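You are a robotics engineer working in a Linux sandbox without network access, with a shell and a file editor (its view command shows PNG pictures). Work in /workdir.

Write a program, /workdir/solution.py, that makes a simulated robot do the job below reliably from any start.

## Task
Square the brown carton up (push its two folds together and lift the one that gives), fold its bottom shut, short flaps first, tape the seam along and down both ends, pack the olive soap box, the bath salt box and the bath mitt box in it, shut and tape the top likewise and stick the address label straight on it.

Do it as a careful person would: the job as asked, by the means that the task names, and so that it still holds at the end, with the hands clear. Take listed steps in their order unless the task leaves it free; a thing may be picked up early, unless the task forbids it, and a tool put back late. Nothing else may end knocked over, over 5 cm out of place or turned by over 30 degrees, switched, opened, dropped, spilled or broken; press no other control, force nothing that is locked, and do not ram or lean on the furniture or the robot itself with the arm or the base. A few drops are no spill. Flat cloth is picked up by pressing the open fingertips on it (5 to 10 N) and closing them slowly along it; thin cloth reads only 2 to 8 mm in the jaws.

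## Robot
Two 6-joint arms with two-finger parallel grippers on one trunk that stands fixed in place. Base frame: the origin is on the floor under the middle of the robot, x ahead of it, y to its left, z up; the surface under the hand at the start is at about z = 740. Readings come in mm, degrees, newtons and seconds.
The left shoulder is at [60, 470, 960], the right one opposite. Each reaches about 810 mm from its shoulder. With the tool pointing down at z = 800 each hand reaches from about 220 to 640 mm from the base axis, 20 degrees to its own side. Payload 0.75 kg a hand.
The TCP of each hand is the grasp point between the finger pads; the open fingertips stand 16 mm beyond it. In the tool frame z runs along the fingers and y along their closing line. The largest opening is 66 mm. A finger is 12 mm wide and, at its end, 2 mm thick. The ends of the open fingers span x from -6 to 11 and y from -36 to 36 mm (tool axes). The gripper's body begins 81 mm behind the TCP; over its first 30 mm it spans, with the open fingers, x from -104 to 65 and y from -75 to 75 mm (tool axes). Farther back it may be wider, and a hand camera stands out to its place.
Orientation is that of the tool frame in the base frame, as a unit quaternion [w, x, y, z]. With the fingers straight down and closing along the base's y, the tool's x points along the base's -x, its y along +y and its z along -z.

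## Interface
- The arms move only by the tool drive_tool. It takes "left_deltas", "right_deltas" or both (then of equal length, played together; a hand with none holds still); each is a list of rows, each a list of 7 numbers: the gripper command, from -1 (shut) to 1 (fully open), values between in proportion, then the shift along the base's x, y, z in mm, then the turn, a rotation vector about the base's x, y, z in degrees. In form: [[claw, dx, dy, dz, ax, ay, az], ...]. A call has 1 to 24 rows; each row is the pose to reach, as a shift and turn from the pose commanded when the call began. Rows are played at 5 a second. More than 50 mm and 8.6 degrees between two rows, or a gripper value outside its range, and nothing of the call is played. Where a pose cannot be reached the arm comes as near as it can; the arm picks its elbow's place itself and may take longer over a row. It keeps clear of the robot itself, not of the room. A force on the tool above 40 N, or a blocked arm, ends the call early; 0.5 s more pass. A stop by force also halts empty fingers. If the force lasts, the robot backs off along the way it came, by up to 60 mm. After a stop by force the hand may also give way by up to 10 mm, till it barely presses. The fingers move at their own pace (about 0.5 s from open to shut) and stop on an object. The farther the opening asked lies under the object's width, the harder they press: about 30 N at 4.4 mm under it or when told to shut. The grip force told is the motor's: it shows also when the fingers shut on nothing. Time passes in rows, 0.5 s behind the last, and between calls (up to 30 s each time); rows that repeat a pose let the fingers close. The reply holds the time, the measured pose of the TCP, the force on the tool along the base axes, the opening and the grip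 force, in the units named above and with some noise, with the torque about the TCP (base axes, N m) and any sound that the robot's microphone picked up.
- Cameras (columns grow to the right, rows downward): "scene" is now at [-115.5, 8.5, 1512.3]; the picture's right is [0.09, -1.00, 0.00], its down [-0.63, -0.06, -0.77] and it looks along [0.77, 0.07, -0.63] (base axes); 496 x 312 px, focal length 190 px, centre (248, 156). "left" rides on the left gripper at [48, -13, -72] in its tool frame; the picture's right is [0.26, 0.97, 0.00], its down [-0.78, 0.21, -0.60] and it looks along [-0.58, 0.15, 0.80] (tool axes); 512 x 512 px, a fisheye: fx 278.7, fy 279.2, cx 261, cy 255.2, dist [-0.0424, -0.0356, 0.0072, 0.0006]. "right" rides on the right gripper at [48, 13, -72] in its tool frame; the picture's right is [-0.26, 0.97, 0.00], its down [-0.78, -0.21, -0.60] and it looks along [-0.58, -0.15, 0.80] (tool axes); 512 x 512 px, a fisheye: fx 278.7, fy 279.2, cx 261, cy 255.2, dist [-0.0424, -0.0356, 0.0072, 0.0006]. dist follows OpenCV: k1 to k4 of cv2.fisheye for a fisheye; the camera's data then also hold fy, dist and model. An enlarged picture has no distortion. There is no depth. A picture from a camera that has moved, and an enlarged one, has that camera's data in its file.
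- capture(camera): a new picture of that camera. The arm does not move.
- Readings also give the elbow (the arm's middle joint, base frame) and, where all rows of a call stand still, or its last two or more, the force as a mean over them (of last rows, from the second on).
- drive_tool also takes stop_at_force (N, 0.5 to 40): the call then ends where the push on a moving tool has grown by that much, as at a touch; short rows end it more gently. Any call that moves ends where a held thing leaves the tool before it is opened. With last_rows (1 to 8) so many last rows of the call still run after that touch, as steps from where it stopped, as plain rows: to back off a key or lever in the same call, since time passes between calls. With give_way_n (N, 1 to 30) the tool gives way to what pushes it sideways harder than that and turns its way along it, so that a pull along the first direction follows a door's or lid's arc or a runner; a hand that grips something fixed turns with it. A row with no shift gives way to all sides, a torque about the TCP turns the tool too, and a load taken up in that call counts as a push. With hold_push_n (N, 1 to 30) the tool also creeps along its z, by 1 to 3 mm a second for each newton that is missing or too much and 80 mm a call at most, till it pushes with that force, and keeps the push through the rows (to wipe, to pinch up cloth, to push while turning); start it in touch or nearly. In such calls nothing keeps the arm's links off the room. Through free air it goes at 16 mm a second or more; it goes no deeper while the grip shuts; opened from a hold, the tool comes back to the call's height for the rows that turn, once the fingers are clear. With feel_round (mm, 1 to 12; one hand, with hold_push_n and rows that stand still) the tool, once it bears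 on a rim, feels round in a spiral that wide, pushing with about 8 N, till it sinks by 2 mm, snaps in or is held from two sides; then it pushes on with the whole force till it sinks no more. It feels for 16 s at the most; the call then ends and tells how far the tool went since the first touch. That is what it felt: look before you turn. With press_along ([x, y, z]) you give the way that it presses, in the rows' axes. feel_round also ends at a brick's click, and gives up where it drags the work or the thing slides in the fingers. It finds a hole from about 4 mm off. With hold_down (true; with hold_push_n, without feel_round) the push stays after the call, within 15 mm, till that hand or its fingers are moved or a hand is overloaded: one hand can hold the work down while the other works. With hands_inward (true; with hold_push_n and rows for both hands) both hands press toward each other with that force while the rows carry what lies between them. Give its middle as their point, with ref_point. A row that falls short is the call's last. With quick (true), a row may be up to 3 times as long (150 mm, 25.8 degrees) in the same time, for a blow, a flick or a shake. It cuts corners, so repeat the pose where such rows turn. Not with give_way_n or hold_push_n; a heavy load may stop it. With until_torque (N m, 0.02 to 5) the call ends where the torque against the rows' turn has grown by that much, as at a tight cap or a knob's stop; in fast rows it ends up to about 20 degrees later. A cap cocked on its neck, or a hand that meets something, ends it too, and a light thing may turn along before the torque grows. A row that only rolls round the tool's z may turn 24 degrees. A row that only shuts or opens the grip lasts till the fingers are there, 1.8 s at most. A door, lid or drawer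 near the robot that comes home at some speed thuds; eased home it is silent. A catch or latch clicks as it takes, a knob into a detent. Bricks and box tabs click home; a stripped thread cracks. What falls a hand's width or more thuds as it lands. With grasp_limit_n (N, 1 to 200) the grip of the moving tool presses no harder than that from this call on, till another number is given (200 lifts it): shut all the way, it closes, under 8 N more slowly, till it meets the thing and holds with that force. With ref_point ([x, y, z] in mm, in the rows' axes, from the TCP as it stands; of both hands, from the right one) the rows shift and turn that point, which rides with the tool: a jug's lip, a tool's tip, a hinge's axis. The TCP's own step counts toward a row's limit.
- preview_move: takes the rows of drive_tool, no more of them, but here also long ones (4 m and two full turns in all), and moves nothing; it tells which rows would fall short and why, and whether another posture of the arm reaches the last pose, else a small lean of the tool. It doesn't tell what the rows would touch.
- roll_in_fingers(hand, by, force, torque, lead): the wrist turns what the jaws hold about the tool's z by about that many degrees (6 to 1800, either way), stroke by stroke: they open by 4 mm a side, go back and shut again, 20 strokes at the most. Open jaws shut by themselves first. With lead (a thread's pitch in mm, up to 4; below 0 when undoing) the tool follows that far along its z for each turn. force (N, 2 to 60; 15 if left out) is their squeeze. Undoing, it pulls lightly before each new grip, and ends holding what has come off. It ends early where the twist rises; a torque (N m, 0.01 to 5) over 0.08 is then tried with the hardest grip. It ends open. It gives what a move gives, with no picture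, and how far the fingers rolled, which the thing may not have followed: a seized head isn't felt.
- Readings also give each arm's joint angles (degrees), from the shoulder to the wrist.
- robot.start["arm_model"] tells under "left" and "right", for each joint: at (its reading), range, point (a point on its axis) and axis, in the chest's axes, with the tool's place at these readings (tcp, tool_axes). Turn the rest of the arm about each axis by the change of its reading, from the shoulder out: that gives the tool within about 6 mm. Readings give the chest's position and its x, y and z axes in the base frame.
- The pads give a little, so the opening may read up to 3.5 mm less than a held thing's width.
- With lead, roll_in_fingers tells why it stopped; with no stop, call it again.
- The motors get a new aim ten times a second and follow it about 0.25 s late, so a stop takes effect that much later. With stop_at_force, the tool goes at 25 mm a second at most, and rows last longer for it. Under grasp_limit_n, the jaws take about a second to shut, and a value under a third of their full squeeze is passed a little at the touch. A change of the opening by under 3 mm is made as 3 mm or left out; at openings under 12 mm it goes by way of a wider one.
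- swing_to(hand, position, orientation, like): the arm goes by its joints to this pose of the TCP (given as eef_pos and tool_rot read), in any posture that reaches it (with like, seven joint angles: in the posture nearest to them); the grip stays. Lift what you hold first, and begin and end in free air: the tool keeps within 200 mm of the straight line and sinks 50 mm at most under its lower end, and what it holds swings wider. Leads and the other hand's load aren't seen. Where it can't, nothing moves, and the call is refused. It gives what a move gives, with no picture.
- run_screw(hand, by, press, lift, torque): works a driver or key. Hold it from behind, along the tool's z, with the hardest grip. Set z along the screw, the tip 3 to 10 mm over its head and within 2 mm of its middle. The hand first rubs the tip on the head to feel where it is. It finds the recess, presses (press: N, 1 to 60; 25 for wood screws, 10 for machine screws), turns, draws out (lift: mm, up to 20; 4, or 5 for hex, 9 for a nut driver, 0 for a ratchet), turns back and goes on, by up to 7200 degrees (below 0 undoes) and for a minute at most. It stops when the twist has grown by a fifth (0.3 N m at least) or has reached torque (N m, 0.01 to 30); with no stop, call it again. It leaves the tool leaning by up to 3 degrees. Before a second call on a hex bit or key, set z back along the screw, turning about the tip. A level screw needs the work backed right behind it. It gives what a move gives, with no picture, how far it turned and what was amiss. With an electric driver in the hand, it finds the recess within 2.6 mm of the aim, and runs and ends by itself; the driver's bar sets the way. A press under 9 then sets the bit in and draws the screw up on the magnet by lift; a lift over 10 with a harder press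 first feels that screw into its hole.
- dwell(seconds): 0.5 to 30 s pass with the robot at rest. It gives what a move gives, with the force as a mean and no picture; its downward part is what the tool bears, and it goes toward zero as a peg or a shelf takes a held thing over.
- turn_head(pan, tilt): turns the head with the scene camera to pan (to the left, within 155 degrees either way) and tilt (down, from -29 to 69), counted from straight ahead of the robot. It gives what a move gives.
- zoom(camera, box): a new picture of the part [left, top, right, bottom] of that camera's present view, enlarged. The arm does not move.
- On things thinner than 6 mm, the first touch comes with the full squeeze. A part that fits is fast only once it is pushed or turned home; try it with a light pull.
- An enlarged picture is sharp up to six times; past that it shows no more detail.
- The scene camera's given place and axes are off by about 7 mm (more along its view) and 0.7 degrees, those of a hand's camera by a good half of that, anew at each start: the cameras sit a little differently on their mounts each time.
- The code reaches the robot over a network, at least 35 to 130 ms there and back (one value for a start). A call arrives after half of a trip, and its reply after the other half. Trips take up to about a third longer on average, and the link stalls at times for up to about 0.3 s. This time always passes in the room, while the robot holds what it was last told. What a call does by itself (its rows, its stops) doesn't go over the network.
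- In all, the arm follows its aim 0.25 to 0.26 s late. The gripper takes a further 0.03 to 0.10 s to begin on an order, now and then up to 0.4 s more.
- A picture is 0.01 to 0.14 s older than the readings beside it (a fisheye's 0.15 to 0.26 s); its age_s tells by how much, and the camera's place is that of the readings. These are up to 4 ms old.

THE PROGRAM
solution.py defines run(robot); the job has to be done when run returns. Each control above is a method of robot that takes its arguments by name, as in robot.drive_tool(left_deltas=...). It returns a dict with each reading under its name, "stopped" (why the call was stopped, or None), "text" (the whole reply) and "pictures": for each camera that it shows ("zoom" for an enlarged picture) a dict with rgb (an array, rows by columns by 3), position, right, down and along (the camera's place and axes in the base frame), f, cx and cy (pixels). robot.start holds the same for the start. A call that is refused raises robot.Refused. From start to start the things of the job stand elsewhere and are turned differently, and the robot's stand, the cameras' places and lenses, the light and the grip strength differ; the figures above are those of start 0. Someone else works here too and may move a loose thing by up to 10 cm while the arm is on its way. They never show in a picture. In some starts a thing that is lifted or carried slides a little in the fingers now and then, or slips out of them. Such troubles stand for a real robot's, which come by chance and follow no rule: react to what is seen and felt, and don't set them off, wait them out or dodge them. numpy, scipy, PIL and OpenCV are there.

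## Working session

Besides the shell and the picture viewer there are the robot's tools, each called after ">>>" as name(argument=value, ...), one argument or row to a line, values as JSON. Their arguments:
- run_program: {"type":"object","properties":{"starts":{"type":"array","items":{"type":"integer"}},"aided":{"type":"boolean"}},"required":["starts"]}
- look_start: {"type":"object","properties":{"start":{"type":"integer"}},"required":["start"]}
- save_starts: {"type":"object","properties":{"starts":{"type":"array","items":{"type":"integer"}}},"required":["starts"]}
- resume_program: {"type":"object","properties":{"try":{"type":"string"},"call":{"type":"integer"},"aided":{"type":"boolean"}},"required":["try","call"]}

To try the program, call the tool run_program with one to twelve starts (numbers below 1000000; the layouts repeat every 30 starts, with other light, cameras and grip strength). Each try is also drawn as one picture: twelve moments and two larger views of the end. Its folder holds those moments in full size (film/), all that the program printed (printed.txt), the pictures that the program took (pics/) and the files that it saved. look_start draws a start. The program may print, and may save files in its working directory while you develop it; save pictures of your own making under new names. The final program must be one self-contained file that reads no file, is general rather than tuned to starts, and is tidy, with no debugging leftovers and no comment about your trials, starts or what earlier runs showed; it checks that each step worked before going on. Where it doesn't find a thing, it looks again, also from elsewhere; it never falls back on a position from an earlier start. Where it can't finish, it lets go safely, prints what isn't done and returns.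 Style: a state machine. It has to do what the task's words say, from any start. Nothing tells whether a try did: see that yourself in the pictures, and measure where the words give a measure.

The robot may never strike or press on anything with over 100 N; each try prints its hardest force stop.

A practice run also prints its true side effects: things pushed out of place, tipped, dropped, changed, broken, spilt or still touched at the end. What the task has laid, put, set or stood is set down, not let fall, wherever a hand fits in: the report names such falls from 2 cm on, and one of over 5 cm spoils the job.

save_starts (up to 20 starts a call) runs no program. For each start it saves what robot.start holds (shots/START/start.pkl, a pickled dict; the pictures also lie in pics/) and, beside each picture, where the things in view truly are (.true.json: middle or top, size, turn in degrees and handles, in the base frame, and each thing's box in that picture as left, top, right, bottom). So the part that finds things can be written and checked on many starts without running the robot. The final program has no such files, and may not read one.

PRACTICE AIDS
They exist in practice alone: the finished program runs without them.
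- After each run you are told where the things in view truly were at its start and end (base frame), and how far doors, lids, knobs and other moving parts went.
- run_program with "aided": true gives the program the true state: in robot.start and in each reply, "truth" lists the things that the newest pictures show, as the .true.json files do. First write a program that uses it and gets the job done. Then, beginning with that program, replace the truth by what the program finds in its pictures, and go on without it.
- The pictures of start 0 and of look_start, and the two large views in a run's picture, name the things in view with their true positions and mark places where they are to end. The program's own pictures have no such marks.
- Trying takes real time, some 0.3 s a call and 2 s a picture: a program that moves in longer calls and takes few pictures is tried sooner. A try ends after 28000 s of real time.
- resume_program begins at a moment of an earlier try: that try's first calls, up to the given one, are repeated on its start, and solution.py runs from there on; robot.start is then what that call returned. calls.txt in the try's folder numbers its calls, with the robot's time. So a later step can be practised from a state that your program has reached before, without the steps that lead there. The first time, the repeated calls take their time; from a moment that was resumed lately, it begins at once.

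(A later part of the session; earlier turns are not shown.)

```bash
cd /workdir; cat src/b_model.py; cat dev.py
```

```text
# ---------------------------------------------------------------- the things

LENGTH, WIDTH, HEIGHT, FLAP, CARD = 200.0, 140.0, 96.0, 70.0, 3.5
FRONT, RIGHT_WALL, BACK, LEFT_WALL = range(4)
BOTTOM, TOP = -1, 1
BACK_BOTTOM = (BACK, BOTTOM)
WORK_HEADING = 150.0


@dataclass
class Carton:
    """Origin: middle of the front wall's inner face. Axes: along it, bottom to top, and inward."""
    origin: np.ndarray
    axes: np.ndarray
    shear: float = 2.0
    flaps: dict = field(default_factory=lambda: {(w, e): 0.0 for w in range(4) for e in (BOTTOM, TOP)})

    def point(self, u, v, w):
        return self.origin + self.axes @ vec(u, v, w)

    @property
    def middle(self):
        return self.point(WIDTH / 2 * cos(self.shear), 0, WIDTH / 2 * sin(self.shear))

    @property
    def lying(self):
        return abs(self.axes[2, 2]) > 0.5

    def wall_frame(self, wall):
        """Middle of a wall's inner face, the vector along it and its outward normal."""
        long, short = self.axes @ vec(LENGTH, 0, 0), self.axes @ vec(cos(self.shear), 0, sin(self.shear)) * WIDTH
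        along, across = ((long, -short), (short, long), (-long, short), (-short, -long))[wall]
        return self.middle + across / 2, along, np.cross(self.axes[:, 1], unit(along))

    def flap_frame(self, flap):
        """Middle of a flap's hinge, the vector along it, the way to its free edge and its outward normal."""
        middle, along, normal = self.wall_frame(flap[0])
        axial, angle = flap[1] * self.axes[:, 1], self.flaps[flap]
        facing = normal * cos(angle) + axial * sin(angle)
        hinge = middle + axial * (HEIGHT / 2 - flap[0] % 2 * CARD) + CARD / 2 * (normal - facing)
        return hinge, along, axial * cos(angle) - normal * sin(angle), facing

    def panels(self):
        """Corners of the inner faces of all walls and flaps, and their outward normals."""
        short = WIDTH * vec(cos(self.shear), 0, sin(self.shear))
        starts = np.array([-LENGTH / 2 * EX, LENGTH / 2 * EX, LENGTH / 2 * EX + short, short - LENGTH / 2 * EX])
        ends = starts[[1, 2, 3, 0]]
        outward = (ends - starts)[:, ::-1] * (1, 0, -1) / vec(LENGTH, WIDTH, LENGTH, WIDTH)[:, None]
        half = (HEIGHT / 2 - vec(0, CARD, 0, CARD))[:, None] * EY
        faces, normals = [[starts - half, ends - half, ends + half, starts + half]], [outward]
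        for end in (BOTTOM, TOP):
            angles = np.radians([[self.flaps[wall, end]] for wall in range(4)])
            normals.append(outward * np.cos(angles) + end * EY * np.sin(angles))
            out = FLAP * (end * EY * np.cos(angles) - outward * np.sin(angles))
            hinge = end * half + CARD / 2 * (outward - normals[-1])
            faces.append([starts + hinge, ends + hinge, ends + hinge + out, starts + hinge + out])
        return self.origin + np.hstack(faces).swapaxes(0, 1) @ self.axes.T, np.vstack(normals) @ self.axes.T

    def with_flaps(self, angles):
        return replace(self, flaps={**self.flaps, **angles})

    def moved(self, spot, angle):
        """The same carton, slid to spot and turned by angle."""
        spin = turn(EZ, angle)
        return replace(self, origin=np.append(spot[:2], self.middle[2]) + spin @ (self.origin - self.middle), axes=spin @ self.axes)

    def is_near(self, other, distance, angle):
        return norm(self.middle - other.middle) < distance and norm(turn_between(self.axes, other.axes)) < angle

    def standing(self, spot, direction, bottom_up):
        u, v = -heading(direction), -EZ if bottom_up else EZ
        moved = replace(self, origin=np.zeros(3), axes=np.column_stack([u, v, np.cross(u, v)]))
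        height = HEIGHT / 2 + (FLAP + 1 if bottom_up else CARD / 2)
        return replace(moved, origin=vec(spot[0], spot[1], TABLE + height) - moved.middle)


@dataclass(frozen=True)
class BoxKind:
    """Its length, thickness and height; its place along the carton; the hand's tilts that fit in there."""
    name: str
    colour: str
    size: tuple
    slot: float
    tilts: tuple


BOARD = (180, 220, 8)
BOX_FACES = np.array([(1, 3, 7, 5), (0, 1, 3, 2), (4, 5, 7, 6), (0, 1, 5, 4), (2, 3, 7, 6)])
BOXES = (BoxKind("olive soap box", "green", (85, 36, 56), -2, ((3, 0), (6, 3), (8, 6))),
         BoxKind("bath salt box", "pink", (70, 42, 66), 48, ((3, 10), (5, 15), (8, 20))),
         BoxKind("bath mitt box", "blue", (100, 30, 62), -50, ((3, -10), (3, -5), (3, 0), (8, 0))))


@dataclass
class Box:
    kind: BoxKind
    top: np.ndarray
    yaw: float

    @property
    def corners(self):
        signs = np.array([(i, j, k) for i in (-0.5, 0.5) for j in (-0.5, 0.5) for k in (-1, 0)])
        return self.top + signs * self.kind.size @ turn(EZ, self.yaw).T


LABEL_LENGTH, LABEL_WIDTH, LABEL_PINCH, FEEDER_Z = 90.0, 60.0, 13.0, TABLE + 75


@dataclass
class Label:
    """Along points from the end that is pinched to the other one."""
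    middle: np.ndarray
    along: np.ndarray

    @property
    def corners(self):
        across = np.cross(EZ, self.along)
        return np.array([self.middle + (i * LABEL_LENGTH * self.along + j * LABEL_WIDTH * across) / 2
                         for i, j in ((-1, -1), (1, -1), (1, 1), (-1, 1))])

    def pinched(self, grasp):
        pitch, aside, roll = grasp
        rot = tool(bearing(self.along), 90 - pitch, roll)
        return tip_at(self.middle - (LABEL_LENGTH / 2 - LABEL_PINCH) * self.along, turn(rot[:, 1] * np.sign(rot[2, 1]), aside) @ rot)


GUN_WEIGHT, ROLLER_RADIUS, GUN_TILT, GUN_LYING_Z = 5.0, 12.5, 30.0, TABLE + 29
ROLLER, GUN_MASS_CENTRE, GUN_GRASP = vec(137, -51, 0), vec(15, -5, 0), vec(-54, -18, -21)
GUN_NOSE, ROLL, ROLL_RADIUS = vec(144, -58, -29), vec(35, 8, 0), 52.5


def cylinder(middle, radius, half_length):
    return np.array([middle + radius * heading(a) + end * half_length * EZ for a in range(0, 360, 18) for end in (-1, 1)])


HANDLE_SHAPE = np.array([(x + math.copysign(dx, x + 94), -18 + y * dy, z * dz) for x in (-152, -28) for y in (-1, 1) for z in (-1, 1)
                         for dx, dy, dz in ((3, 8, 12), (0, 11, 12), (0, 8, 15))])
HUB_SHAPE, ROLL_SHAPE = cylinder(ROLL + 25 * EZ, 37, 0.5), cylinder(ROLL, ROLL_RADIUS, 24)


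@dataclass
class Gun:
    """Axes: from handle to nose, from roller to blade, and upward as it lies. Once held, also the tool's pose in these."""
    origin: np.ndarray
    axes: np.ndarray
    hand_pos: np.ndarray = None
    hand_rot: np.ndarray = None

    def aim(self, roller, axes, force=(0, 0, 0), borne=1.0):
        """Aim that carries the gun with its roller at a point, where it exerts force."""
        lever = axes @ (ROLLER - self.hand_pos)
        load = wrench(borne * GUN_WEIGHT * EZ, axes @ (GUN_MASS_CENTRE - self.hand_pos)) + wrench(np.asarray(force, float), lever)
        return Aim(roller - lever, axes @ self.hand_rot, SHUT, load)

    def hanging(self, roller, run, lean, force=(0, 0, 0)):
        """The same with the nose down and the handle leaning ahead along run."""
        nose, up = -sin(lean) * run - cos(lean) * EZ, np.cross(EZ, run)
        return self.aim(roller, np.column_stack([nose, np.cross(up, nose), up]), force)

    def pose(self, pos, rot):
        """Origin and axes of the gun that a hand in this pose holds."""
        axes = rot @ self.hand_rot.T
        return pos - axes @ self.hand_pos, axes

    def pivoted(self, angle):
        """The same gun, turned in the jaws about their closing line."""
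        back = turn(EY, -angle)
        return replace(self, hand_rot=back @ self.hand_rot)

    def tipped(self, angle, height=0.0):
        """Aim with the gun tipped up on its nose, where it lies: so its weight does not twist it in the jaws."""
        axes = turn(EZ, -0.65 * angle) @ turn(self.axes @ heading(55), angle) @ self.axes
        nose = self.origin + self.axes @ GUN_NOSE + height * EZ
        return self.aim(nose + axes @ (ROLLER - GUN_NOSE), axes, (0, 0, 0 if height else -2))


def outline(middle, yaw, size):
    """Points round a level rectangle."""
    steps = np.linspace(-0.5, 0.5, 15)
    edges = np.array([point for end in (-0.5, 0.5) for step in steps for point in ((end, step), (step, end))])
    return middle + (edges * size[:2]) @ turn(EZ, yaw)[:, :2].T


@dataclass
class Lane:
    """The free part of the table: x of its front and back, the trunk's extra due, and what bounds it on either side."""
    front: float
    back: float
    margin: float
    gun: Gun
    boxes: list

    @property
    def gun_side(self):
        return (self.gun.origin + self.gun.axes @ ROLL)[1] + ROLL_RADIUS

    @property
    def box_side(self):
        return min(box.corners[:, 1].min() for box in self.boxes)

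    @property
    def board(self):
        """Points round the board that the boxes stand on."""
        return outline(np.mean([box.top for box in self.boxes], axis=0), self.boxes[0].yaw, BOARD)

    @property
    def nearest(self):
        """Least x of a lying carton's middle that leaves room for a hand in front of it."""
        return max(self.front + 142, 450 + self.margin)

    def room(self, aims):
        """How near to the boxes and the tape gun a hand's body comes at these aims."""
        points = np.vstack([aim.pos + HAND_CORNERS @ aim.rot.T for aim in aims])
        gaps = [np.abs((points - box.top) @ turn(EZ, box.yaw)) - vec(*box.kind.size[:2], 0) / 2 for box in self.boxes]
        for gap, box in zip(gaps, self.boxes):
            gap[:, 2] = points[:, 2] - box.top[2]
        local = (points - self.gun.origin) @ self.gun.axes
        gaps += [np.abs(local - (-94, -18, 0)) - (59, 11, 15),
                 np.column_stack([np.hypot(*(local - ROLL)[:, :2].T) - ROLL_RADIUS, local[:, 2] - 29])]
        return min(gap.max(axis=1).min() for gap in gaps)

    def flat_place(self, carton):
        """Where the flat carton lies free, with room for a finger beside its right fold; None if it does so now."""
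        gun = self.gun
        roll = gun.origin + (ROLL + ROLL_RADIUS * np.array([heading(a) for a in range(0, 360, 10)])) @ gun.axes.T
        handle = outline(gun.origin + gun.axes @ vec(-94, -18, 0), bearing(gun.axes[:, 0]), (118, 22))
        things = np.vstack([self.board, roll, handle])

        def cost(place):
            x, y, yaw = place
            local = (things - (x, y, 0)) @ turn(EZ, yaw)
            beyond = np.abs(local[:, :2] - (WIDTH / 2, 0)) - ((LENGTH + WIDTH) / 2, HEIGHT / 2 + FLAP)
            finger = np.hypot(local[:, 0] - LENGTH / 2 - WIDTH - 18, local[:, 1] + 34).min()
            far = x + HEIGHT / 2 + FLAP + max(-100 * cos(yaw), 240 * cos(yaw))
            lacking = vec(14 - beyond.max(axis=1).min(), 42 - finger, far + 8 - self.back, self.nearest - x - 60 * cos(yaw))
            return np.sum(np.maximum(lacking, 0) ** 2 * (1, 1, 6, 1)) + ((x - self.nearest) / 4) ** 2 + ((yaw + 90) / 1.5) ** 2 + ((y - 40) / 25) ** 2

        x, y, yaw = min(itertools.product(range(410, 496, 6), range(-60, 280, 6), (-98, -94, -90, -86, -82)), key=cost)
        if cost((*carton.origin[:2], bearing(carton.axes[:, 0]))) > cost((x, y, yaw)) + 45:
            return Carton(vec(x, y, TABLE + CARD), turn(EZ, yaw))

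    def squaring_place(self):
        low, high = self.gun_side + 205, self.box_side - 215
        x = min(self.nearest, self.back - 124)
        return vec(x, np.clip(0, low, high) if low < high else (low + high) / 2, TABLE + CARD)

    def standing_place(self, wish, leftmost):
        """A spot for the standing carton and the heading of its seam."""
        x = max(360, self.front + 86)
        y = max(min(wish - (x - 360) / 2, leftmost), self.gun.origin[1] + 192)
        return vec(x, y, TABLE), WORK_HEADING + 0.06 * max(y, 0)

    def taping_place(self):
        return self.standing_place(-5, self.box_side - 220)

    def turning_places(self):
        spot, _ = self.taping_place()
        changes = sorted(itertools.product((0, 15, 30, -15), (0, -12, 12, -24, 24, -36), (0, 9, -9, 18)), key=norm)
        return [(vec(max(spot[0], 385) + dx, spot[1] + dy, TABLE), 162.0 + angle) for dx, dy, angle in changes]

    def packing_place(self):
        return self.standing_place(25, self.board[:, 1].min() - 122)
"""dev harness: builds the program from src/, logs, saves the job at each state, resumes"""
import sys,os,glob,pickle,types,builtins,traceback,re,json
import numpy as np
np.set_printoptions(precision=1,suppress=True,linewidth=200)
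def source(): return ''.join(open(f).read() for f in sorted(glob.glob('/workdir/src/[a-z]_*.py')))
if not os.path.exists('/tmp/prog.py') or open('/tmp/prog.py').read()!=source(): open('/tmp/prog.py','w').write(source())
M=types.ModuleType('prog'); sys.modules['prog']=M
exec(compile(source(),'/tmp/prog.py','exec'),M.__dict__)
from prog import *
def log(*a,**k):
    with open('log.txt','a') as f: builtins.print(*a,file=f,**k)
M.print=lambda *a:log(*(('!!',) if len(a)==1 and not a[0].startswith(' ') else ()),*a)
def ii(v): return '('+','.join(str(int(round(x))) for x in v)+')'
class Tap:
    live=None
    def __init__(s,robot): Tap.live=robot; s.n=0; s.truth={}; s.loud=False; s.rig=None; s.note(robot.start)
    @property
    def start(s): return Tap.live.start
    @property
    def Refused(s): return Tap.live.Refused
    def note(s,r):
        for t in r.get('truth') or []: s.truth[t['name']]=dict(t,call=s.n)
    def __getattr__(s,name):
        if name.startswith('__'): raise AttributeError(name)
        def f(**k):
            r=getattr(Tap.live,name)(**k); s.n+=1; s.note(r); s.last={k:v for k,v in r.items() if k.endswith("force")}
            x=' | '.join(l[:200] for l in r['text'].split('\n') if l and not l.startswith(('stops so far','time_s','left_','right_','chest','head pan','left joints allow','right joints allow')))
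            if name in('drive_tool','swing_to','dwell') and (s.loud or x):
                o=f'[{s.n}] {name[:5]}'
                for a in s.rig.arms:
                    if a.side+'_deltas' in k or k.get('hand')==a.side:
                        p=np.array(r[a.side+'_eef_pos']); o+=f" {a.side[0].upper()} p{ii(p)} e{np.round(p-a.aim.pos,1)} F{ii(r[a.side+'_force'])} w{r[a.side+'_width']:.1f}"
                log(o,x)
            return r
        return f
NAMES={FRONT:'front',RIGHT_WALL:'right',BACK:'back',LEFT_WALL:'left'}
def true_carton(tap,prior):
    T={k[13:]:t for k,t in tap.truth.items() if k.startswith('brown carton') and t['call']==tap.n}
    c=replace(prior,flaps=dict(prior.flaps))
    for w in ('left wall','right wall'):
        if w in T: c.shear=T[w]['now']
    if 'back wall' in T: c.shear=180-T['back wall']['now']
    obs=[]
    for w,n in NAMES.items():
        k=n+' wall' if w else ''
        if k in T: obs.append((w,None,np.array(T[k]['centre'],float)))
        for e,m in ((BOTTOM,'bottom'),(TOP,'top')):
            t=T.get(f'{n} {m} flap')
            if t: c.flaps[w,e]=t['now']; obs.append((w,e,np.array(t['centre'],float)))
    def mk(x): return replace(c,origin=prior.origin+x[:3],axes=turn_by(x[3:])@prior.axes)
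    def res(x):
        d=mk(x); o=[x*1e-3]
        for w,e,p in obs:
            if e is None: m,a,n=d.wall_frame(w); o.append(m+n*CARD/2-p)
            else: h,a,out,n=d.flap_frame((w,e)); o.append(h+out*FLAP/2+n*CARD/2-p)
        return np.concatenate(o)
    r=least_squares(res,np.zeros(6),loss='soft_l1',f_scale=1.5); d=mk(r.x); d.err=np.abs(r.fun).max(); d.seen=len(obs); return d
def show(c): return f"mid{ii(c.middle)} u{bearing(c.axes[:,0]):.0f} uz={np.degrees(np.arcsin(c.axes[2,0])):.0f} vz={np.degrees(np.arcsin(np.clip(c.axes[2,1],-1,1))):.0f} th={c.shear:.0f} B{ii([c.flaps[w,BOTTOM] for w in range(4)])} T{ii([c.flaps[w,TOP] for w in range(4)])}"
REC=[]
def keep(**k):
    with open('rec.pkl','ab') as f: pickle.dump(k,f)
def cur(tap,name):
    t=tap.truth.get(name); return t if t and t['call']==tap.n else None
class Watch(Eye):
    """the real eye, compared with the truth where there is one"""
    def zoom(s,point,half):
        c,rgb=Eye.zoom(s,point,half); s.lastpic=dict(call=s.robot.n,camera=c,rgb=rgb,error=s.error,col=s.table_colour,truth=[t for t in s.robot.truth.values() if t['call']==s.robot.n]); return c,rgb
    def keep(s,kind,**k): keep(kind=kind,**s.lastpic,**k)
    def __getstate__(s): return {k:v for k,v in s.__dict__.items() if k!='lastpic'}
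    def calibrate(s):
        r=Eye.calibrate(s); log('  calib',r,s.error,*[a.offset for a in s.rig.arms],[round(a.true_state(rd,a.offset)[0][2]+16*a.true_state(rd,a.offset)[1][2,2]-z,1) for a,rd,z in s.touches]); return r
    def versus(s,c,tag):
        t=true_carton(s.robot,c); f=cur(s.robot,'brown carton'); o=''
        if t.seen>2: o=f" ERR{ii(c.middle-t.middle)} yaw{wrap(bearing(c.axes[:,0])-bearing(t.axes[:,0])):.0f} th{c.shear-t.shear:.0f} {({k:round(c.flaps[k]-t.flaps[k]) for k in c.flaps if abs(c.flaps[k]-t.flaps[k])>6}) or ''}"
        elif f: o=f" err{ii(c.point(0,0,-CARD/2)-f['centre'])} yaw{wrap(bearing(c.axes[:,0])-f['yaw'],180):.0f} tilt{f['tilt']}"
        log(f'  {tag}[{s.robot.n}]',show(c),o); return t
    def likeliest(s,guesses,*flaps):
        try: c=Eye.likeliest(s,guesses,*flaps)
        except Trouble: s.keep('carton',prior=guesses[0],flaps=flaps,found=None); raise
        s.versus(c,'wide'); s.keep('wide',found=c,guesses=guesses); return c
    def carton(s,prior,*flaps):
        try: c=Eye.carton(s,prior,*flaps)
        except Trouble: s.keep('carton',prior=prior,flaps=flaps,found=None); raise
        s.versus(c,'look'); s.keep('carton',prior=prior,flaps=flaps,found=c); return c
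    def off(s,name,pos,yaw,found):
        t=cur(s.robot,name); s.keep(name,found=found)
        log(f'  {name[-8:]}[{s.robot.n}]',ii(pos[:2]),round(yaw),t and f"err{ii((pos-t['centre'])[:2])} {wrap(yaw-t['yaw'],180):.0f}"); return found
    def gun(s): g=Eye.gun(s); return s.off('red tape gun',g.origin,bearing(g.axes[:,0]),g)
    def box(s,k): b=Eye.box(s,k); return s.off(k.name,b.top,b.yaw,b)
    def label(s): l=Eye.label(s); return s.off('address label',l.middle,bearing(l.along)-90,l)
    def lane(s): l=Eye.lane(s); log('  lane',l.front,l.back); return l
def note(job,tag):
    e=job.eye; e.zoom(job.carton.middle,300); t=true_carton(e.robot,job.carton); e.keep('note',tag=tag,state=job.state,prior=job.carton,true=t)
    if t.seen>2: log(f'  {tag}[{e.robot.n}]',show(t))
def note_gun(job):
    g,a,e=job.gun,job.right,job.eye; G=a.rot@g.hand_rot.T; o=a.pos-G@g.hand_pos
    e.zoom(o+G@vec(60,-20,0),250); t=cur(e.robot,'red tape gun'); e.keep('held gun',state=job.state,origin=o,axes=G,gun=replace(g),pos=a.pos,rot=a.rot,carton=job.carton)
    top,run,across=job.seam; d=o+G@ROLLER-top+103.5*run
    log(f"  roller[{e.robot.n}] u,w,z",ii([d@run,d@across,d[2]]),f'lean {np.degrees(np.arcsin(-G[:,0]@run)):.0f} rips {job.rig.rips}',t and f"true-believed in gun axes{ii(G.T@(vec(*t['centre'])-o))} tilt {t.get('tilt')} w{a.width:.1f}")
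def note_box(job,box):
    e=job.eye; e.zoom(job.carton.middle+40*EZ,200); t=cur(e.robot,box.kind.name); top,run,across=job.seam; e.keep('packed',box=box,carton=job.carton)
    if t: d=vec(*t['centre'])-job.carton.middle; log(f'  box[{e.robot.n}] slot,w',ii([-d@run,d@across]),t['foot_top_z'],'yaw',round(wrap(t['yaw']-bearing(across),180)),'tilt',t['tilt'])
def note_label(job):
    a,e=job.right,job.eye; e.zoom(a.tip+30*a.rot[:,2] if a.pos[1]>-600 or a.pos[2]<1000 else job.carton.middle+50*EZ,180); t=cur(e.robot,'address label'); e.keep('held label',state=job.state,pos=a.pos,rot=a.rot,carton=job.carton)
    p=job.label_place()
    if t: log(f'  label[{e.robot.n}]',ii(t['centre']),'yaw',t['yaw'],'tilt',t['tilt'],t['foot_top_z'],'tip',ii(a.tip),'w',a.width,'place',ii(p.middle),round(bearing(p.along)-90))
M.note,M.note_gun,M.note_box,M.note_label=note,note_gun,note_box,note_label
EDGE={0:242,1:320,2:262,3:248,4:244,5:220,6:230,7:250,8:320,9:236,10:256,11:238,12:228,13:250,14:210,15:220,16:250,17:294,18:252,19:260,20:264,21:240,22:220,23:254,24:292,25:302,26:308,27:294,28:246,29:224}
def things(n): return {t['name']:t for t in json.load(open(f'/workdir/shots/{n}/all.json'))}
def layout(gun): return min(range(30),key=lambda n:norm(vec(*things(n)['red tape gun']['centre'])-gun))
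def go(robot,resume=None,until=None,loud=(),first=None,eye=Watch,most=3):
    """resume=(run prefix,call); stops before state until"""
    if resume:
        Tap.live=robot; job=pickle.load(open(f'/workdir/runs/{resume[0]}/state{resume[1]}.pkl','rb')); tap=job.rig.robot
        if first: job.state=first
    else:
        saves={}; tap=Tap(robot); job=Job(tap); job.eye=eye(job.rig); tap.rig=job.rig
    while True:
        pickle.dump(job,open(f'state{tap.n}.pkl','wb')); log(f'== {job.state} @{tap.n}')
        if job.state is None or job.state==until or (job.state=='recover' and sum(n for k,n in job.tries.items() if k[0]=='recover')>=most): break
        tap.loud=job.state in loud or loud=='all'
        try: job.step()
        except Exception as e:
            log('!!',repr(e),[f'{f.name}:{f.lineno}' for f in traceback.extract_tb(e.__traceback__)][2:]); break
    return job
def why(arm,aims,near=None,beside=None):
    lo,hi=M.JOINT_LOW,M.JOINT_HIGH; M.JOINT_LOW,M.JOINT_HIGH=lo-999,hi+999; last=arm.aim
    for a in aims:
        last=a.after(last); q=arm.solve(last.pos,last.rot,near); near=q if q is not None else near
        log('  ',arm.side[0],ii(last.pos),None if q is None else ii(q),f'gap {trunk_gap(last):.0f}',q is not None and f'{trunk_gap(arm.as_read(q)):.0f}',q is not None and beside and [(round(hand_gap(last,o)),round(hand_gap(arm.as_read(q),beside[0].as_read(beside[0].solve(o.pos,o.rot))))) for o in beside[1]])
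    M.JOINT_LOW,M.JOINT_HIGH=lo,hi
M.why=why
```

```bash
cd /workdir; cat src/c_eye.py
```

```text
# ---------------------------------------------------------------- pictures

PICTURE_SIZE = vec(496, 312)
FINGER_SHAPE = np.array([(x, y, TIP - back) for back in (0, 70) for x in (-5 - 0.3 * back, 5 + 0.17 * back) for y in (0.8, 1.8 + 0.39 * back)])


def ramp(values, low, high):
    return np.clip((values - low) / (high - low), 0, 1)


@dataclass
class Camera:
    """Its axes are rows: the picture's right, its down and the view."""
    position: np.ndarray
    axes: np.ndarray
    focal: float
    centre: np.ndarray

    @classmethod
    def of(cls, data):
        return cls(np.array(data["position"], float), np.array([data["right"], data["down"], data["along"]], float),
                   data["f"], vec(data["cx"], data["cy"]) - 0.5)

    def corrected(self, error):
        return replace(self, position=self.position + error[3:] @ self.axes, axes=turn_by(error[:3]) @ self.axes)

    def project(self, points):
        local = (points - self.position) @ self.axes.T
        return self.centre + self.focal * local[..., :2] / local[..., 2:]

    def on_level(self, pixel, z):
        ray = np.append((pixel - self.centre) / self.focal, 1) @ self.axes
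        return self.position + ray * (z - self.position[2]) / ray[2]

    def scale(self, point):
        """Pixels to the millimetre there."""
        return self.focal / ((point - self.position) @ self.axes[2])


class Picture:
    """A picture of the head camera. Its colours are judged against the table's, which takes out the light."""

    def __init__(self, camera, rgb, table_colour):
        self.camera = camera
        self.tone = np.log((rgb + 4.0) / (table_colour + 4)).astype(np.float32)
        red, blue = self.tone[..., 0] - self.tone[..., 1], self.tone[..., 2] - self.tone[..., 1]
        self.light = self.tone.max(axis=2)
        self.warmth = red - blue
        grey = 1 - ramp(np.maximum(np.abs(red - 0.03), np.abs(blue - 0.03)), 0.12, 0.2)
        self.colours = {
            "card": ramp(red, 0.08, 0.18) * ramp(-blue, 0.09, 0.19) * ramp(red, 1.1, 0.9),
            "red": ramp(red, 0.6, 0.8) * ramp(blue, -0.36, -0.24),
            "amber": ramp(red, 0.25, 0.4) * ramp(-blue, 0.33, 0.45),
            "green": ramp(-red, 0.15, 0.3) * ramp(-blue, 0.12, 0.27),
            "pink": ramp(red, 0.18, 0.3) * ramp(blue, -0.08, 0.04) * ramp(red, 0.95, 0.8),
            "blue": ramp(blue - red, 0.3, 0.5) * ramp(blue, 0.15, 0.3),
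            "white": grey * ramp(self.tone.min(axis=2), 0.08, 0.22),
            "table": grey * ramp(red, 0.07, 0.04) * ramp(self.light, -0.8, -0.6) * ramp(self.light, 0.35, 0.25)}
        self.colours["dark"] = (1 - self.colours["card"]) * ramp(self.light, -0.4, -0.55)

    def evidence(self, colour, *unsure):
        """From 1 where the colour shows to -1 where another one does; 0 on those that may hide it."""
        own = self.colours[colour]
        hidden = np.clip(sum((self.colours[name] for name in unsure), np.zeros_like(own)), 0, 1)
        return own - (1 - own) * (1 - hidden)

    def values(self, image, points):
        """What an image of this picture's size holds where points show; 0 outside it."""
        pixels = self.camera.project(points).astype(np.float32)
        found = cv2.remap(image, pixels.reshape(-1, pixels.shape[-2], 2), None, cv2.INTER_LINEAR)
        return found.reshape(points.shape[:-1] + image.shape[2:])

    def silhouette(self, shapes):
        """Mask of the convex shapes, each given by its corners."""
        mask = np.zeros(self.light.shape, np.uint8)
        for shape in shapes:
            pixels = np.round(16 * self.camera.project(shape)).astype(np.int32)
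            cv2.fillConvexPoly(mask, cv2.convexHull(pixels), 1, shift=4)
        return mask

    def total(self, image, shapes):
        mask = self.silhouette(shapes)
        return cv2.mean(image, mask)[0] * cv2.countNonZero(mask)

    def share(self, image, shapes):
        return cv2.mean(image, self.silhouette(shapes))[0]

    def blob(self, colour, region, z):
        """Middle of the largest patch of a colour that lies in a region, if it is at the height z; or None."""
        mask = (self.colours[colour] > 0.5) * self.silhouette([region])
        count, _, stats, middles = cv2.connectedComponentsWithStats(cv2.morphologyEx(mask, cv2.MORPH_CLOSE, np.ones((3, 3))))
        areas = stats[1:, cv2.CC_STAT_AREA] / self.camera.scale(region.mean(axis=0)) ** 2
        return self.camera.on_level(middles[1 + areas.argmax()], z) if count > 1 and areas.max() > 500 else None

    @cached_property
    def slopes(self):
        """Gradients of light and of warmth, but for those round the robot's hands."""
        clear = cv2.erode(1 - self.colours["dark"], np.ones((5, 5)))
        return np.dstack([clear * cv2.Sobel(cv2.GaussianBlur(image, (0, 0), 1.2), -1, dx, 1 - dx, scale=1 / 8)
                          for image in (self.light, self.warmth) for dx in (1, 0)]), clear

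    def edge_support(self, faces):
        """How well the picture bears out those edges of the flat faces that the faces themselves do not hide."""
        eye = self.camera.position
        starts, ends = faces.reshape(-1, 3), np.roll(faces, -1, axis=1).reshape(-1, 3)
        points = starts[:, None] + np.linspace(0.06, 0.94, 9)[:, None] * (ends - starts)[:, None]
        sides = faces[:, 1] - faces[:, 0], faces[:, 3] - faces[:, 0]
        frames = np.linalg.inv(np.stack([*sides, eye - faces[:, 0]], axis=2))
        local = np.einsum("fij,epj->epfi", frames, points - eye)
        reach = -1 / np.minimum(local[..., 2], -1e-9)
        hidden = ((reach < 0.992) & (np.abs(local[..., :2] * reach[..., None] - 0.5) < 0.5).all(axis=3)).any(axis=2)
        runs = self.camera.project(ends) - self.camera.project(starts)
        slopes, clear = (self.values(image, points) for image in self.slopes)
        lengths = np.linalg.norm(runs, axis=1, keepdims=True)
        across = np.abs(slopes[..., ::2] * runs[:, None, 1:] - slopes[..., 1::2] * runs[:, None, :1]).sum(axis=2)
        return np.sum(~hidden * (lengths * across / (across + 0.04 * lengths + 1e-9) - 0.3 * lengths * clear)) / 9

    def fingertips(self, pos, rot, width, reach):
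        """Where the ends of the open fingers show, within reach of where this pose puts them, and how plainly."""
        half = 36
        darkness = cv2.copyMakeBorder(2 * ramp(np.exp(self.light), 0.8, 0.4) - 1, *[200] * 4, cv2.BORDER_CONSTANT, value=0)
        scores, tips = [], []
        for side in (-1, 1):
            pixels = self.camera.project(pos + ((FINGER_SHAPE + width / 2 * EY) * (1, side, 1)) @ rot.T)
            tips.append(pixels[:4].mean(axis=0))
            fine = np.zeros((8 * (2 * half + 1),) * 2, np.uint8)
            cv2.fillConvexPoly(fine, cv2.convexHull(np.round(8 * (pixels - tips[-1] + half + 0.5) - 0.5).astype(np.int32)), 255)
            finger = cv2.resize(fine, None, fx=1 / 8, fy=1 / 8, interpolation=cv2.INTER_AREA).astype(np.float32)
            weight = cv2.getGaussianKernel(2 * half + 1, norm(pixels[4:].mean(axis=0) - tips[-1]) / 4, cv2.CV_32F)
            template = (finger - cv2.GaussianBlur(finger, (0, 0), 2)) * weight * weight.T
            window = cv2.getRectSubPix(darkness, (2 * (half + reach) + 1,) * 2, tuple(tips[-1] + 200))
            scores.append(cv2.matchTemplate(window, template / np.abs(template).sum(), cv2.TM_CCORR))
        spread = np.ones((19, 19), np.uint8)
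        both = cv2.dilate(scores[0], spread) + cv2.dilate(scores[1], spread)
        near = cv2.dilate(np.uint8(both == both.max()), spread)
        peaks = [cv2.minMaxLoc(cv2.resize(score * near, None, fx=4, fy=4, interpolation=cv2.INTER_CUBIC)) for score in scores]
        return (np.array([tip + (np.array(peak[3]) - 1.5) / 4 - reach for tip, peak in zip(tips, peaks)]),
                np.array([peak[1] for peak in peaks]))


def climb(score, start, steps, levels):
    """Pattern search for the highest score, with steps that are halved levels times."""
    best = np.array(start, float)
    top = score(best)
    for level in range(levels):
        for _ in range(20):
            origin = best
            for move in [*np.diag(np.asarray(steps) / 2 ** level), None]:
                for trial in (best + move, best - move) if move is not None else (2 * best - origin,):
                    value = score(trial)
                    if value > top:
                        best, top = trial, value
                        break
            if best is origin:
                break
    return top, best


def fit_carton(picture, prior, flaps=(), wide=False):
    """The carton near prior, with its shear and the given flaps' angles, and the length of its edges that show."""
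    evidence = picture.evidence("card", "dark", "green", "pink", "blue", "red")

    def carton(x):
        sheared = replace(prior, shear=prior.shear + x[3] * (prior.shear > 10)).with_flaps({f: x[4 + i] for i, f in enumerate(flaps)})
        return sheared.moved(prior.middle + vec(x[0], x[1], 0), x[2])

    def slabs(x):
        faces, normals = carton(x).panels()
        return np.hstack([faces, faces + CARD * normals[:, None]]), normals

    def outline_score(x):
        return picture.total(evidence, slabs(x)[0]) - (0.2 if prior.lying else 2) * x[3] ** 2 - 1e4 * max(abs(x[2]) - 75, 0)

    def edge_score(x):
        corners, normals = slabs(x)
        outside = np.sum(normals * (picture.camera.position - corners[:, 0]), axis=1) > 0
        return picture.edge_support(np.where(outside[:, None, None], corners[:, 4:], corners[:, :4]))

    def full_score(x):
        return outline_score(x) + 4 * edge_score(x)

    rest = [prior.flaps[flap] for flap in flaps]
    starts = [(0, 0, angle, 0) for angle in ((0, -30, 30, -60, 60) if wide else (0,))]
    _, x = max((climb(lambda x: outline_score([*x, *rest]), start, (24, 24, 10, 12), 3) for start in starts), key=lambda fit: fit[0])
    x = np.append(x, rest)
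    for rounds in range(2):
        _, x[:4] = climb(lambda pose: full_score([*pose, *x[4:]]), x[:4], (3, 3, 2, 2), 3)
        for i in range(4, len(x)):
            angles = np.arange(51, 121, 3) if flaps[i - 4][0] in (LEFT_WALL, RIGHT_WALL) else np.arange(-60, 96, 3)
            x[i] = max(angles, key=lambda angle: full_score(np.where(np.arange(len(x)) == i, angle, x)))
        if not flaps:
            break
    not_card = picture.share(np.maximum(-evidence, 0), slabs(x)[0])
    return carton(x), edge_score(x) / picture.camera.scale(prior.middle) - 3000 * max(not_card - 0.07, 0)


def fit_box(picture, kind, spot, foot=TABLE + BOARD[2]):
    colours = picture.colours
    evidence = colours[kind.colour] + 0.3 * (1 - sum(colours[other.colour] for other in BOXES)) - 1.3 * (colours["table"] + colours["card"])

    def box(x):
        return Box(kind, vec(x[0], x[1], foot + kind.size[2]), x[2])

    def score(x):
        return picture.total(evidence, [box(x).corners]) + 4 * picture.edge_support(box(x).corners[BOX_FACES])

    _, x = max((climb(lambda x: picture.total(evidence, [box(x).corners]), (*spot[:2], yaw), (12, 12, 16), 3) for yaw in range(0, 180, 45)),
               key=lambda fit: fit[0])
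    _, x = climb(score, x, (2, 2, 3), 3)
    return box(x), picture.share(colours[kind.colour], [box(x).corners])


def gun_score(picture):
    """How well a gun at an origin and with axes covers the red of its handle and hub, and the amber of its tape."""
    red, amber = picture.evidence("red", "dark"), picture.evidence("amber", "dark")
    roll = np.maximum(red, amber)

    def score(origin, axes):
        handle, hub, tape = (origin + shape @ axes.T for shape in (HANDLE_SHAPE, HUB_SHAPE, ROLL_SHAPE))
        return picture.total(red, [handle, hub]) + picture.total(roll, [tape])

    return score


def fit_gun(picture, spot):
    score = gun_score(picture)

    def gun(x):
        axes = turn(EZ, x[2])
        return Gun(vec(x[0], x[1], GUN_LYING_Z) - axes @ ROLL, axes)

    _, x = max((climb(lambda x: score(gun(x).origin, gun(x).axes), (*spot[:2], yaw), (12, 12, 8), 6) for yaw in (0, -25, 25, -50, 50)),
               key=lambda fit: fit[0])
    found = gun(x)
    handle, hub = (found.origin + shape @ found.axes.T for shape in (HANDLE_SHAPE, HUB_SHAPE))
    return found, min(picture.share(picture.colours["red"], [hub]), 1 + picture.share(np.minimum(picture.evidence("red", "dark"), 0), [handle]))


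def fit_label(picture, spot):
    evidence = cv2.morphologyEx(picture.evidence("white"), cv2.MORPH_CLOSE, np.ones((7, 7)))

    def label(x):
        return Label(vec(x[0], x[1], spot[2]), heading(x[2]))

    def score(x):
        return picture.total(evidence, [label(x).corners]) + 4 * picture.edge_support(label(x).corners[None])

    _, x = max((climb(lambda x: picture.total(evidence, [label(x).corners]), (*spot[:2], yaw), (8, 8, 12), 3) for yaw in (0, -45, 45, 90)),
               key=lambda fit: fit[0])
    _, x = climb(score, (*x[:2], wrap(x[2], 180)), (1, 1, 1.5), 3)
    return label(x), picture.share(evidence, [label(x).corners])


# ---------------------------------------------------------------- the eye

HEAD_TILT, HEAD_PANS = 50.0, (0.0, 18.0, -18.0)
CAMERA_SPREAD, OFFSET_SPREAD = vec(0.45, 0.45, 0.45, 4, 4, 7), vec(1.4, 0.3, 0.3, 3, 1.3, 2.7)
WORK_MIDDLE = vec(430, 0, TABLE)
PLAIN_EDGES, LEAST_EDGES = 480.0, 300.0
# The brown side plate of the tape gun passes for tape, and makes the gun seem turned toward it.
PLATE_BIAS = 5


def region(x_range, y_range, z):
    return np.array([(x, y, z) for x in x_range for y in y_range], float)


def grid(xs, ys):
    return np.stack(np.broadcast_arrays(xs[None], ys[:, None], TABLE), axis=2)


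class Eye:
    """Finds things with the head camera, and calibrates that camera and the arms against each other."""

    def __init__(self, rig):
        self.rig, self.robot = rig, rig.robot
        self.camera = self.table_colour = self.pan = None
        self.error = np.zeros(6)
        self.sightings, self.touches = [], []

    def face(self, pan):
        if pan == self.pan:
            return
        self.robot.turn_head(pan=pan, tilt=HEAD_TILT)
        data = self.robot.capture(camera="scene")["pictures"]["scene"]
        self.pan, self.camera = pan, Camera.of(data)
        if self.table_colour is None:
            tones = Picture(self.camera, data["rgb"], vec(120, 128, 120))
            samples = tones.values(data["rgb"], grid(np.arange(330, 600, 10), np.arange(-600, 600, 10))).reshape(-1, 3) + 1.0
            greyish = np.abs(np.log(samples[:, ::2] / samples[:, 1:2]) + 0.06).max(axis=1) < 0.15
            self.table_colour = np.median(samples[greyish], axis=0)

    def zoom(self, point, half_width):
        camera = self.camera.corrected(self.error)
        half = min(half_width * camera.scale(point) / PICTURE_SIZE[0], 0.5) * PICTURE_SIZE
        middle = np.clip(camera.project(point), half, PICTURE_SIZE - half)
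        data = self.robot.zoom(camera="scene", box=[round(v) for v in (*(middle - half), *(middle + half))])["pictures"]["zoom"]
        return Camera.of(data), data["rgb"]

    def picture(self, camera, rgb):
        return Picture(camera.corrected(self.error), rgb, self.table_colour)

    def look(self, point, half_width):
        return self.picture(*self.zoom(point, half_width))

    def overview(self):
        return self.look(WORK_MIDDLE, 760)

    def search(self, name, attempt):
        """The first thing that attempt finds, while the head looks from one side and the other."""
        for pan in HEAD_PANS:
            self.face(pan)
            found = attempt()
            if found is not None:
                return found
        raise Trouble(f"the {name} is not to be seen")

    # ------------------------------------------------------------ calibration

    def sight_hand(self, arm):
        self.sightings.append((arm, arm.reading, arm.width, *self.zoom(arm.pos, 180)))

    def note_touch(self, arm, z):
        self.touches.append((arm, arm.reading, z))

    def calibrate(self):
        """Fit the camera's error and the joints' offsets to the sighted fingertips and the touches of the table."""
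        arms = self.rig.arms

        def pose(x, arm, reading):
            return arm.true_state(reading, x[6:].reshape(2, 6)[arms.index(arm)])[:2]

        def residuals(x):
            misses = []
            for (arm, reading, width, camera, _), (pixels, plainness) in zip(self.sightings, seen):
                pos, rot = pose(x, arm, reading)
                ends = pos + np.array([(0, side * (width / 2 + 1.3), TIP) for side in (-1, 1)]) @ rot.T
                misses.append((camera.corrected(x[:6]).project(ends) - pixels) / camera.scale(pos) * (plainness > 0.3)[:, None])
            heights = [pos[2] + TIP * rot[2, 2] - z for arm, reading, z in self.touches for pos, rot in [pose(x, arm, reading)]]
            misses = np.ravel(misses) / 0.8
            return np.concatenate([np.sign(misses) * np.sqrt(loss(misses ** 2)), heights,
                                   x / np.r_[CAMERA_SPREAD, OFFSET_SPREAD, OFFSET_SPREAD]])

        def mild(square):
            return 2 * np.sqrt(1 + square) - 2

        x = np.concatenate([self.error, *(arm.offset for arm in arms)])
        for reach, loss in ((52, mild), (12, mild), (8, np.log1p))[2 * bool(x.any()):]:
            seen = [self.picture(camera, rgb).fingertips(*pose(x, arm, reading), width, reach)
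                    for arm, reading, width, camera, rgb in self.sightings]
            fit = least_squares(residuals, x)
            x, self.error = fit.x, fit.x[:6]
        for arm, offset in zip(arms, x[6:].reshape(2, 6)):
            arm.set_offset(offset)
        misses = np.linalg.norm(fit.fun[:4 * len(seen)].reshape(-1, 2, 2), axis=2)
        good = (0 < misses) & (misses < 1.7)
        return [int(good[[sighting[0] is arm for sighting in self.sightings]].sum()) for arm in arms]

    # ------------------------------------------------------------ things

    def flat_carton(self):
        return self.likeliest([Carton(vec(440, y, TABLE + CARD), turn(EZ, -95)) for y in (20, 160)])

    def likeliest(self, guesses, *flaps):
        """The carton, from the rough guess that fits it best; of its flaps, those given are measured too."""
        def attempt():
            picture = self.look(guesses[0].middle, 520)
            rough, _ = max((fit_carton(picture, guess, wide=True) for guess in guesses), key=lambda fit: fit[1])
            carton, edges = fit_carton(self.look(rough.middle, 300), rough, flaps)
            return carton if edges > LEAST_EDGES else None

        return self.search("carton", attempt)

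    def carton(self, prior, *flaps):
        self.face(0)
        carton, edges = fit_carton(self.look(prior.middle, 300), prior, flaps)
        return carton if edges > PLAIN_EDGES and norm(carton.middle - prior.middle) < 40 else self.likeliest([prior], *flaps)

    def glimpse(self, prior, *flaps):
        """The carton while the hands hide much of it; prior, if too little of it shows."""
        self.face(0)
        carton, edges = fit_carton(self.look(prior.middle, 300), prior, flaps)
        print("  glimpse", round(edges))
        return carton if edges > LEAST_EDGES and carton.is_near(prior, 35, 14) else prior

    def is_taped(self, middle, path, across):
        """Whether a band along the path is warmer in colour than the card on either side of it."""
        picture = self.look(middle, 260)
        warmth = picture.values(cv2.GaussianBlur(picture.warmth, (0, 0), 1), path[:, None] + vec(-12, 12, -48, -40, 40, 48)[:, None] * across)
        contrast = warmth[:, :2].min(axis=1) - np.median(warmth[:, 2:], axis=1)
        print("  tape", np.round(100 * contrast).astype(int).tolist())
        return contrast.min() > 0.12

    def gun_pivot(self, gun, arm):
        """By how much the gun has turned in the jaws since it was taken."""
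        origin, axes = gun.pose(arm.pos, arm.rot)
        score = gun_score(self.look(origin + axes @ ROLL, 250))
        return max(range(-30, 41), key=lambda angle: score(*gun.pivoted(angle).pose(arm.pos, arm.rot))) - PLATE_BIAS

    def is_raised(self, carton, flap):
        """Whether a flap of the flat carton casts a shadow on the one below it."""
        picture = self.look(carton.middle, 300)
        hinge, along, out, _ = carton.with_flaps({flap: 0.0}).flap_frame(flap)
        points = hinge + np.linspace(-0.35, 0.35, 15)[:, None] * along + np.arange(-60, 58, 3)[:, None, None] * out
        light = picture.values(picture.light, points).mean(axis=1)
        print("  shadow", round(float(np.median(light) - light.min()), 2))
        return np.median(light) - light.min() > 0.5

    def find(self, name, colour, place, half_width, fit, least_share):
        """A thing that shows as a patch of colour in a region: where that lies, then the thing's shape fitted to it."""
        def attempt():
            spot = self.overview().blob(colour, place, place[0, 2])
            if spot is not None:
                thing, share = fit(self.look(spot, half_width), spot)
                return thing if share > least_share else None

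        return self.search(name, attempt)

    def gun(self):
        return self.find("tape gun", "red", region((230, 720), (-560, 20), GUN_LYING_Z), 270, fit_gun, 0.55)

    def box(self, kind):
        return self.find(kind.name, kind.colour, region((200, 780), (40, 700), TABLE + 45), 190,
                         lambda picture, spot: fit_box(picture, kind, spot), 0.3)

    def label(self):
        return self.find("label", "white", region((250, 600), (-700, -250), FEEDER_Z), 180, fit_label, 0.8)

    def lane(self):
        """The table's front edge, the foot of the leaflet that stands behind the work, and what lies on either side."""
        picture = self.overview()
        xs, ys = np.arange(204, 800, 2), np.arange(-450, 450, 6)
        table = picture.values(picture.colours["table"] * (picture.light > -0.35), grid(xs, ys)) > 0.5
        front = np.percentile(xs[cv2.erode(np.uint8(table), np.ones((1, 5)), anchor=(0, 0)).argmax(axis=1)], 30)
        white = np.uint8(picture.values(picture.colours["white"], grid(xs, ys)) > 0.5) * (np.abs(ys - 70) < 200)[:, None]
        board = cv2.morphologyEx(white, cv2.MORPH_OPEN, np.ones((5, 5))).any(axis=0) & (xs > 500)
        return Lane(front, xs[board][0] if board.any() else xs[-1], self.rig.left.read_short(WORK_MIDDLE), self.gun(),
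                    [self.box(kind) for kind in BOXES])
```

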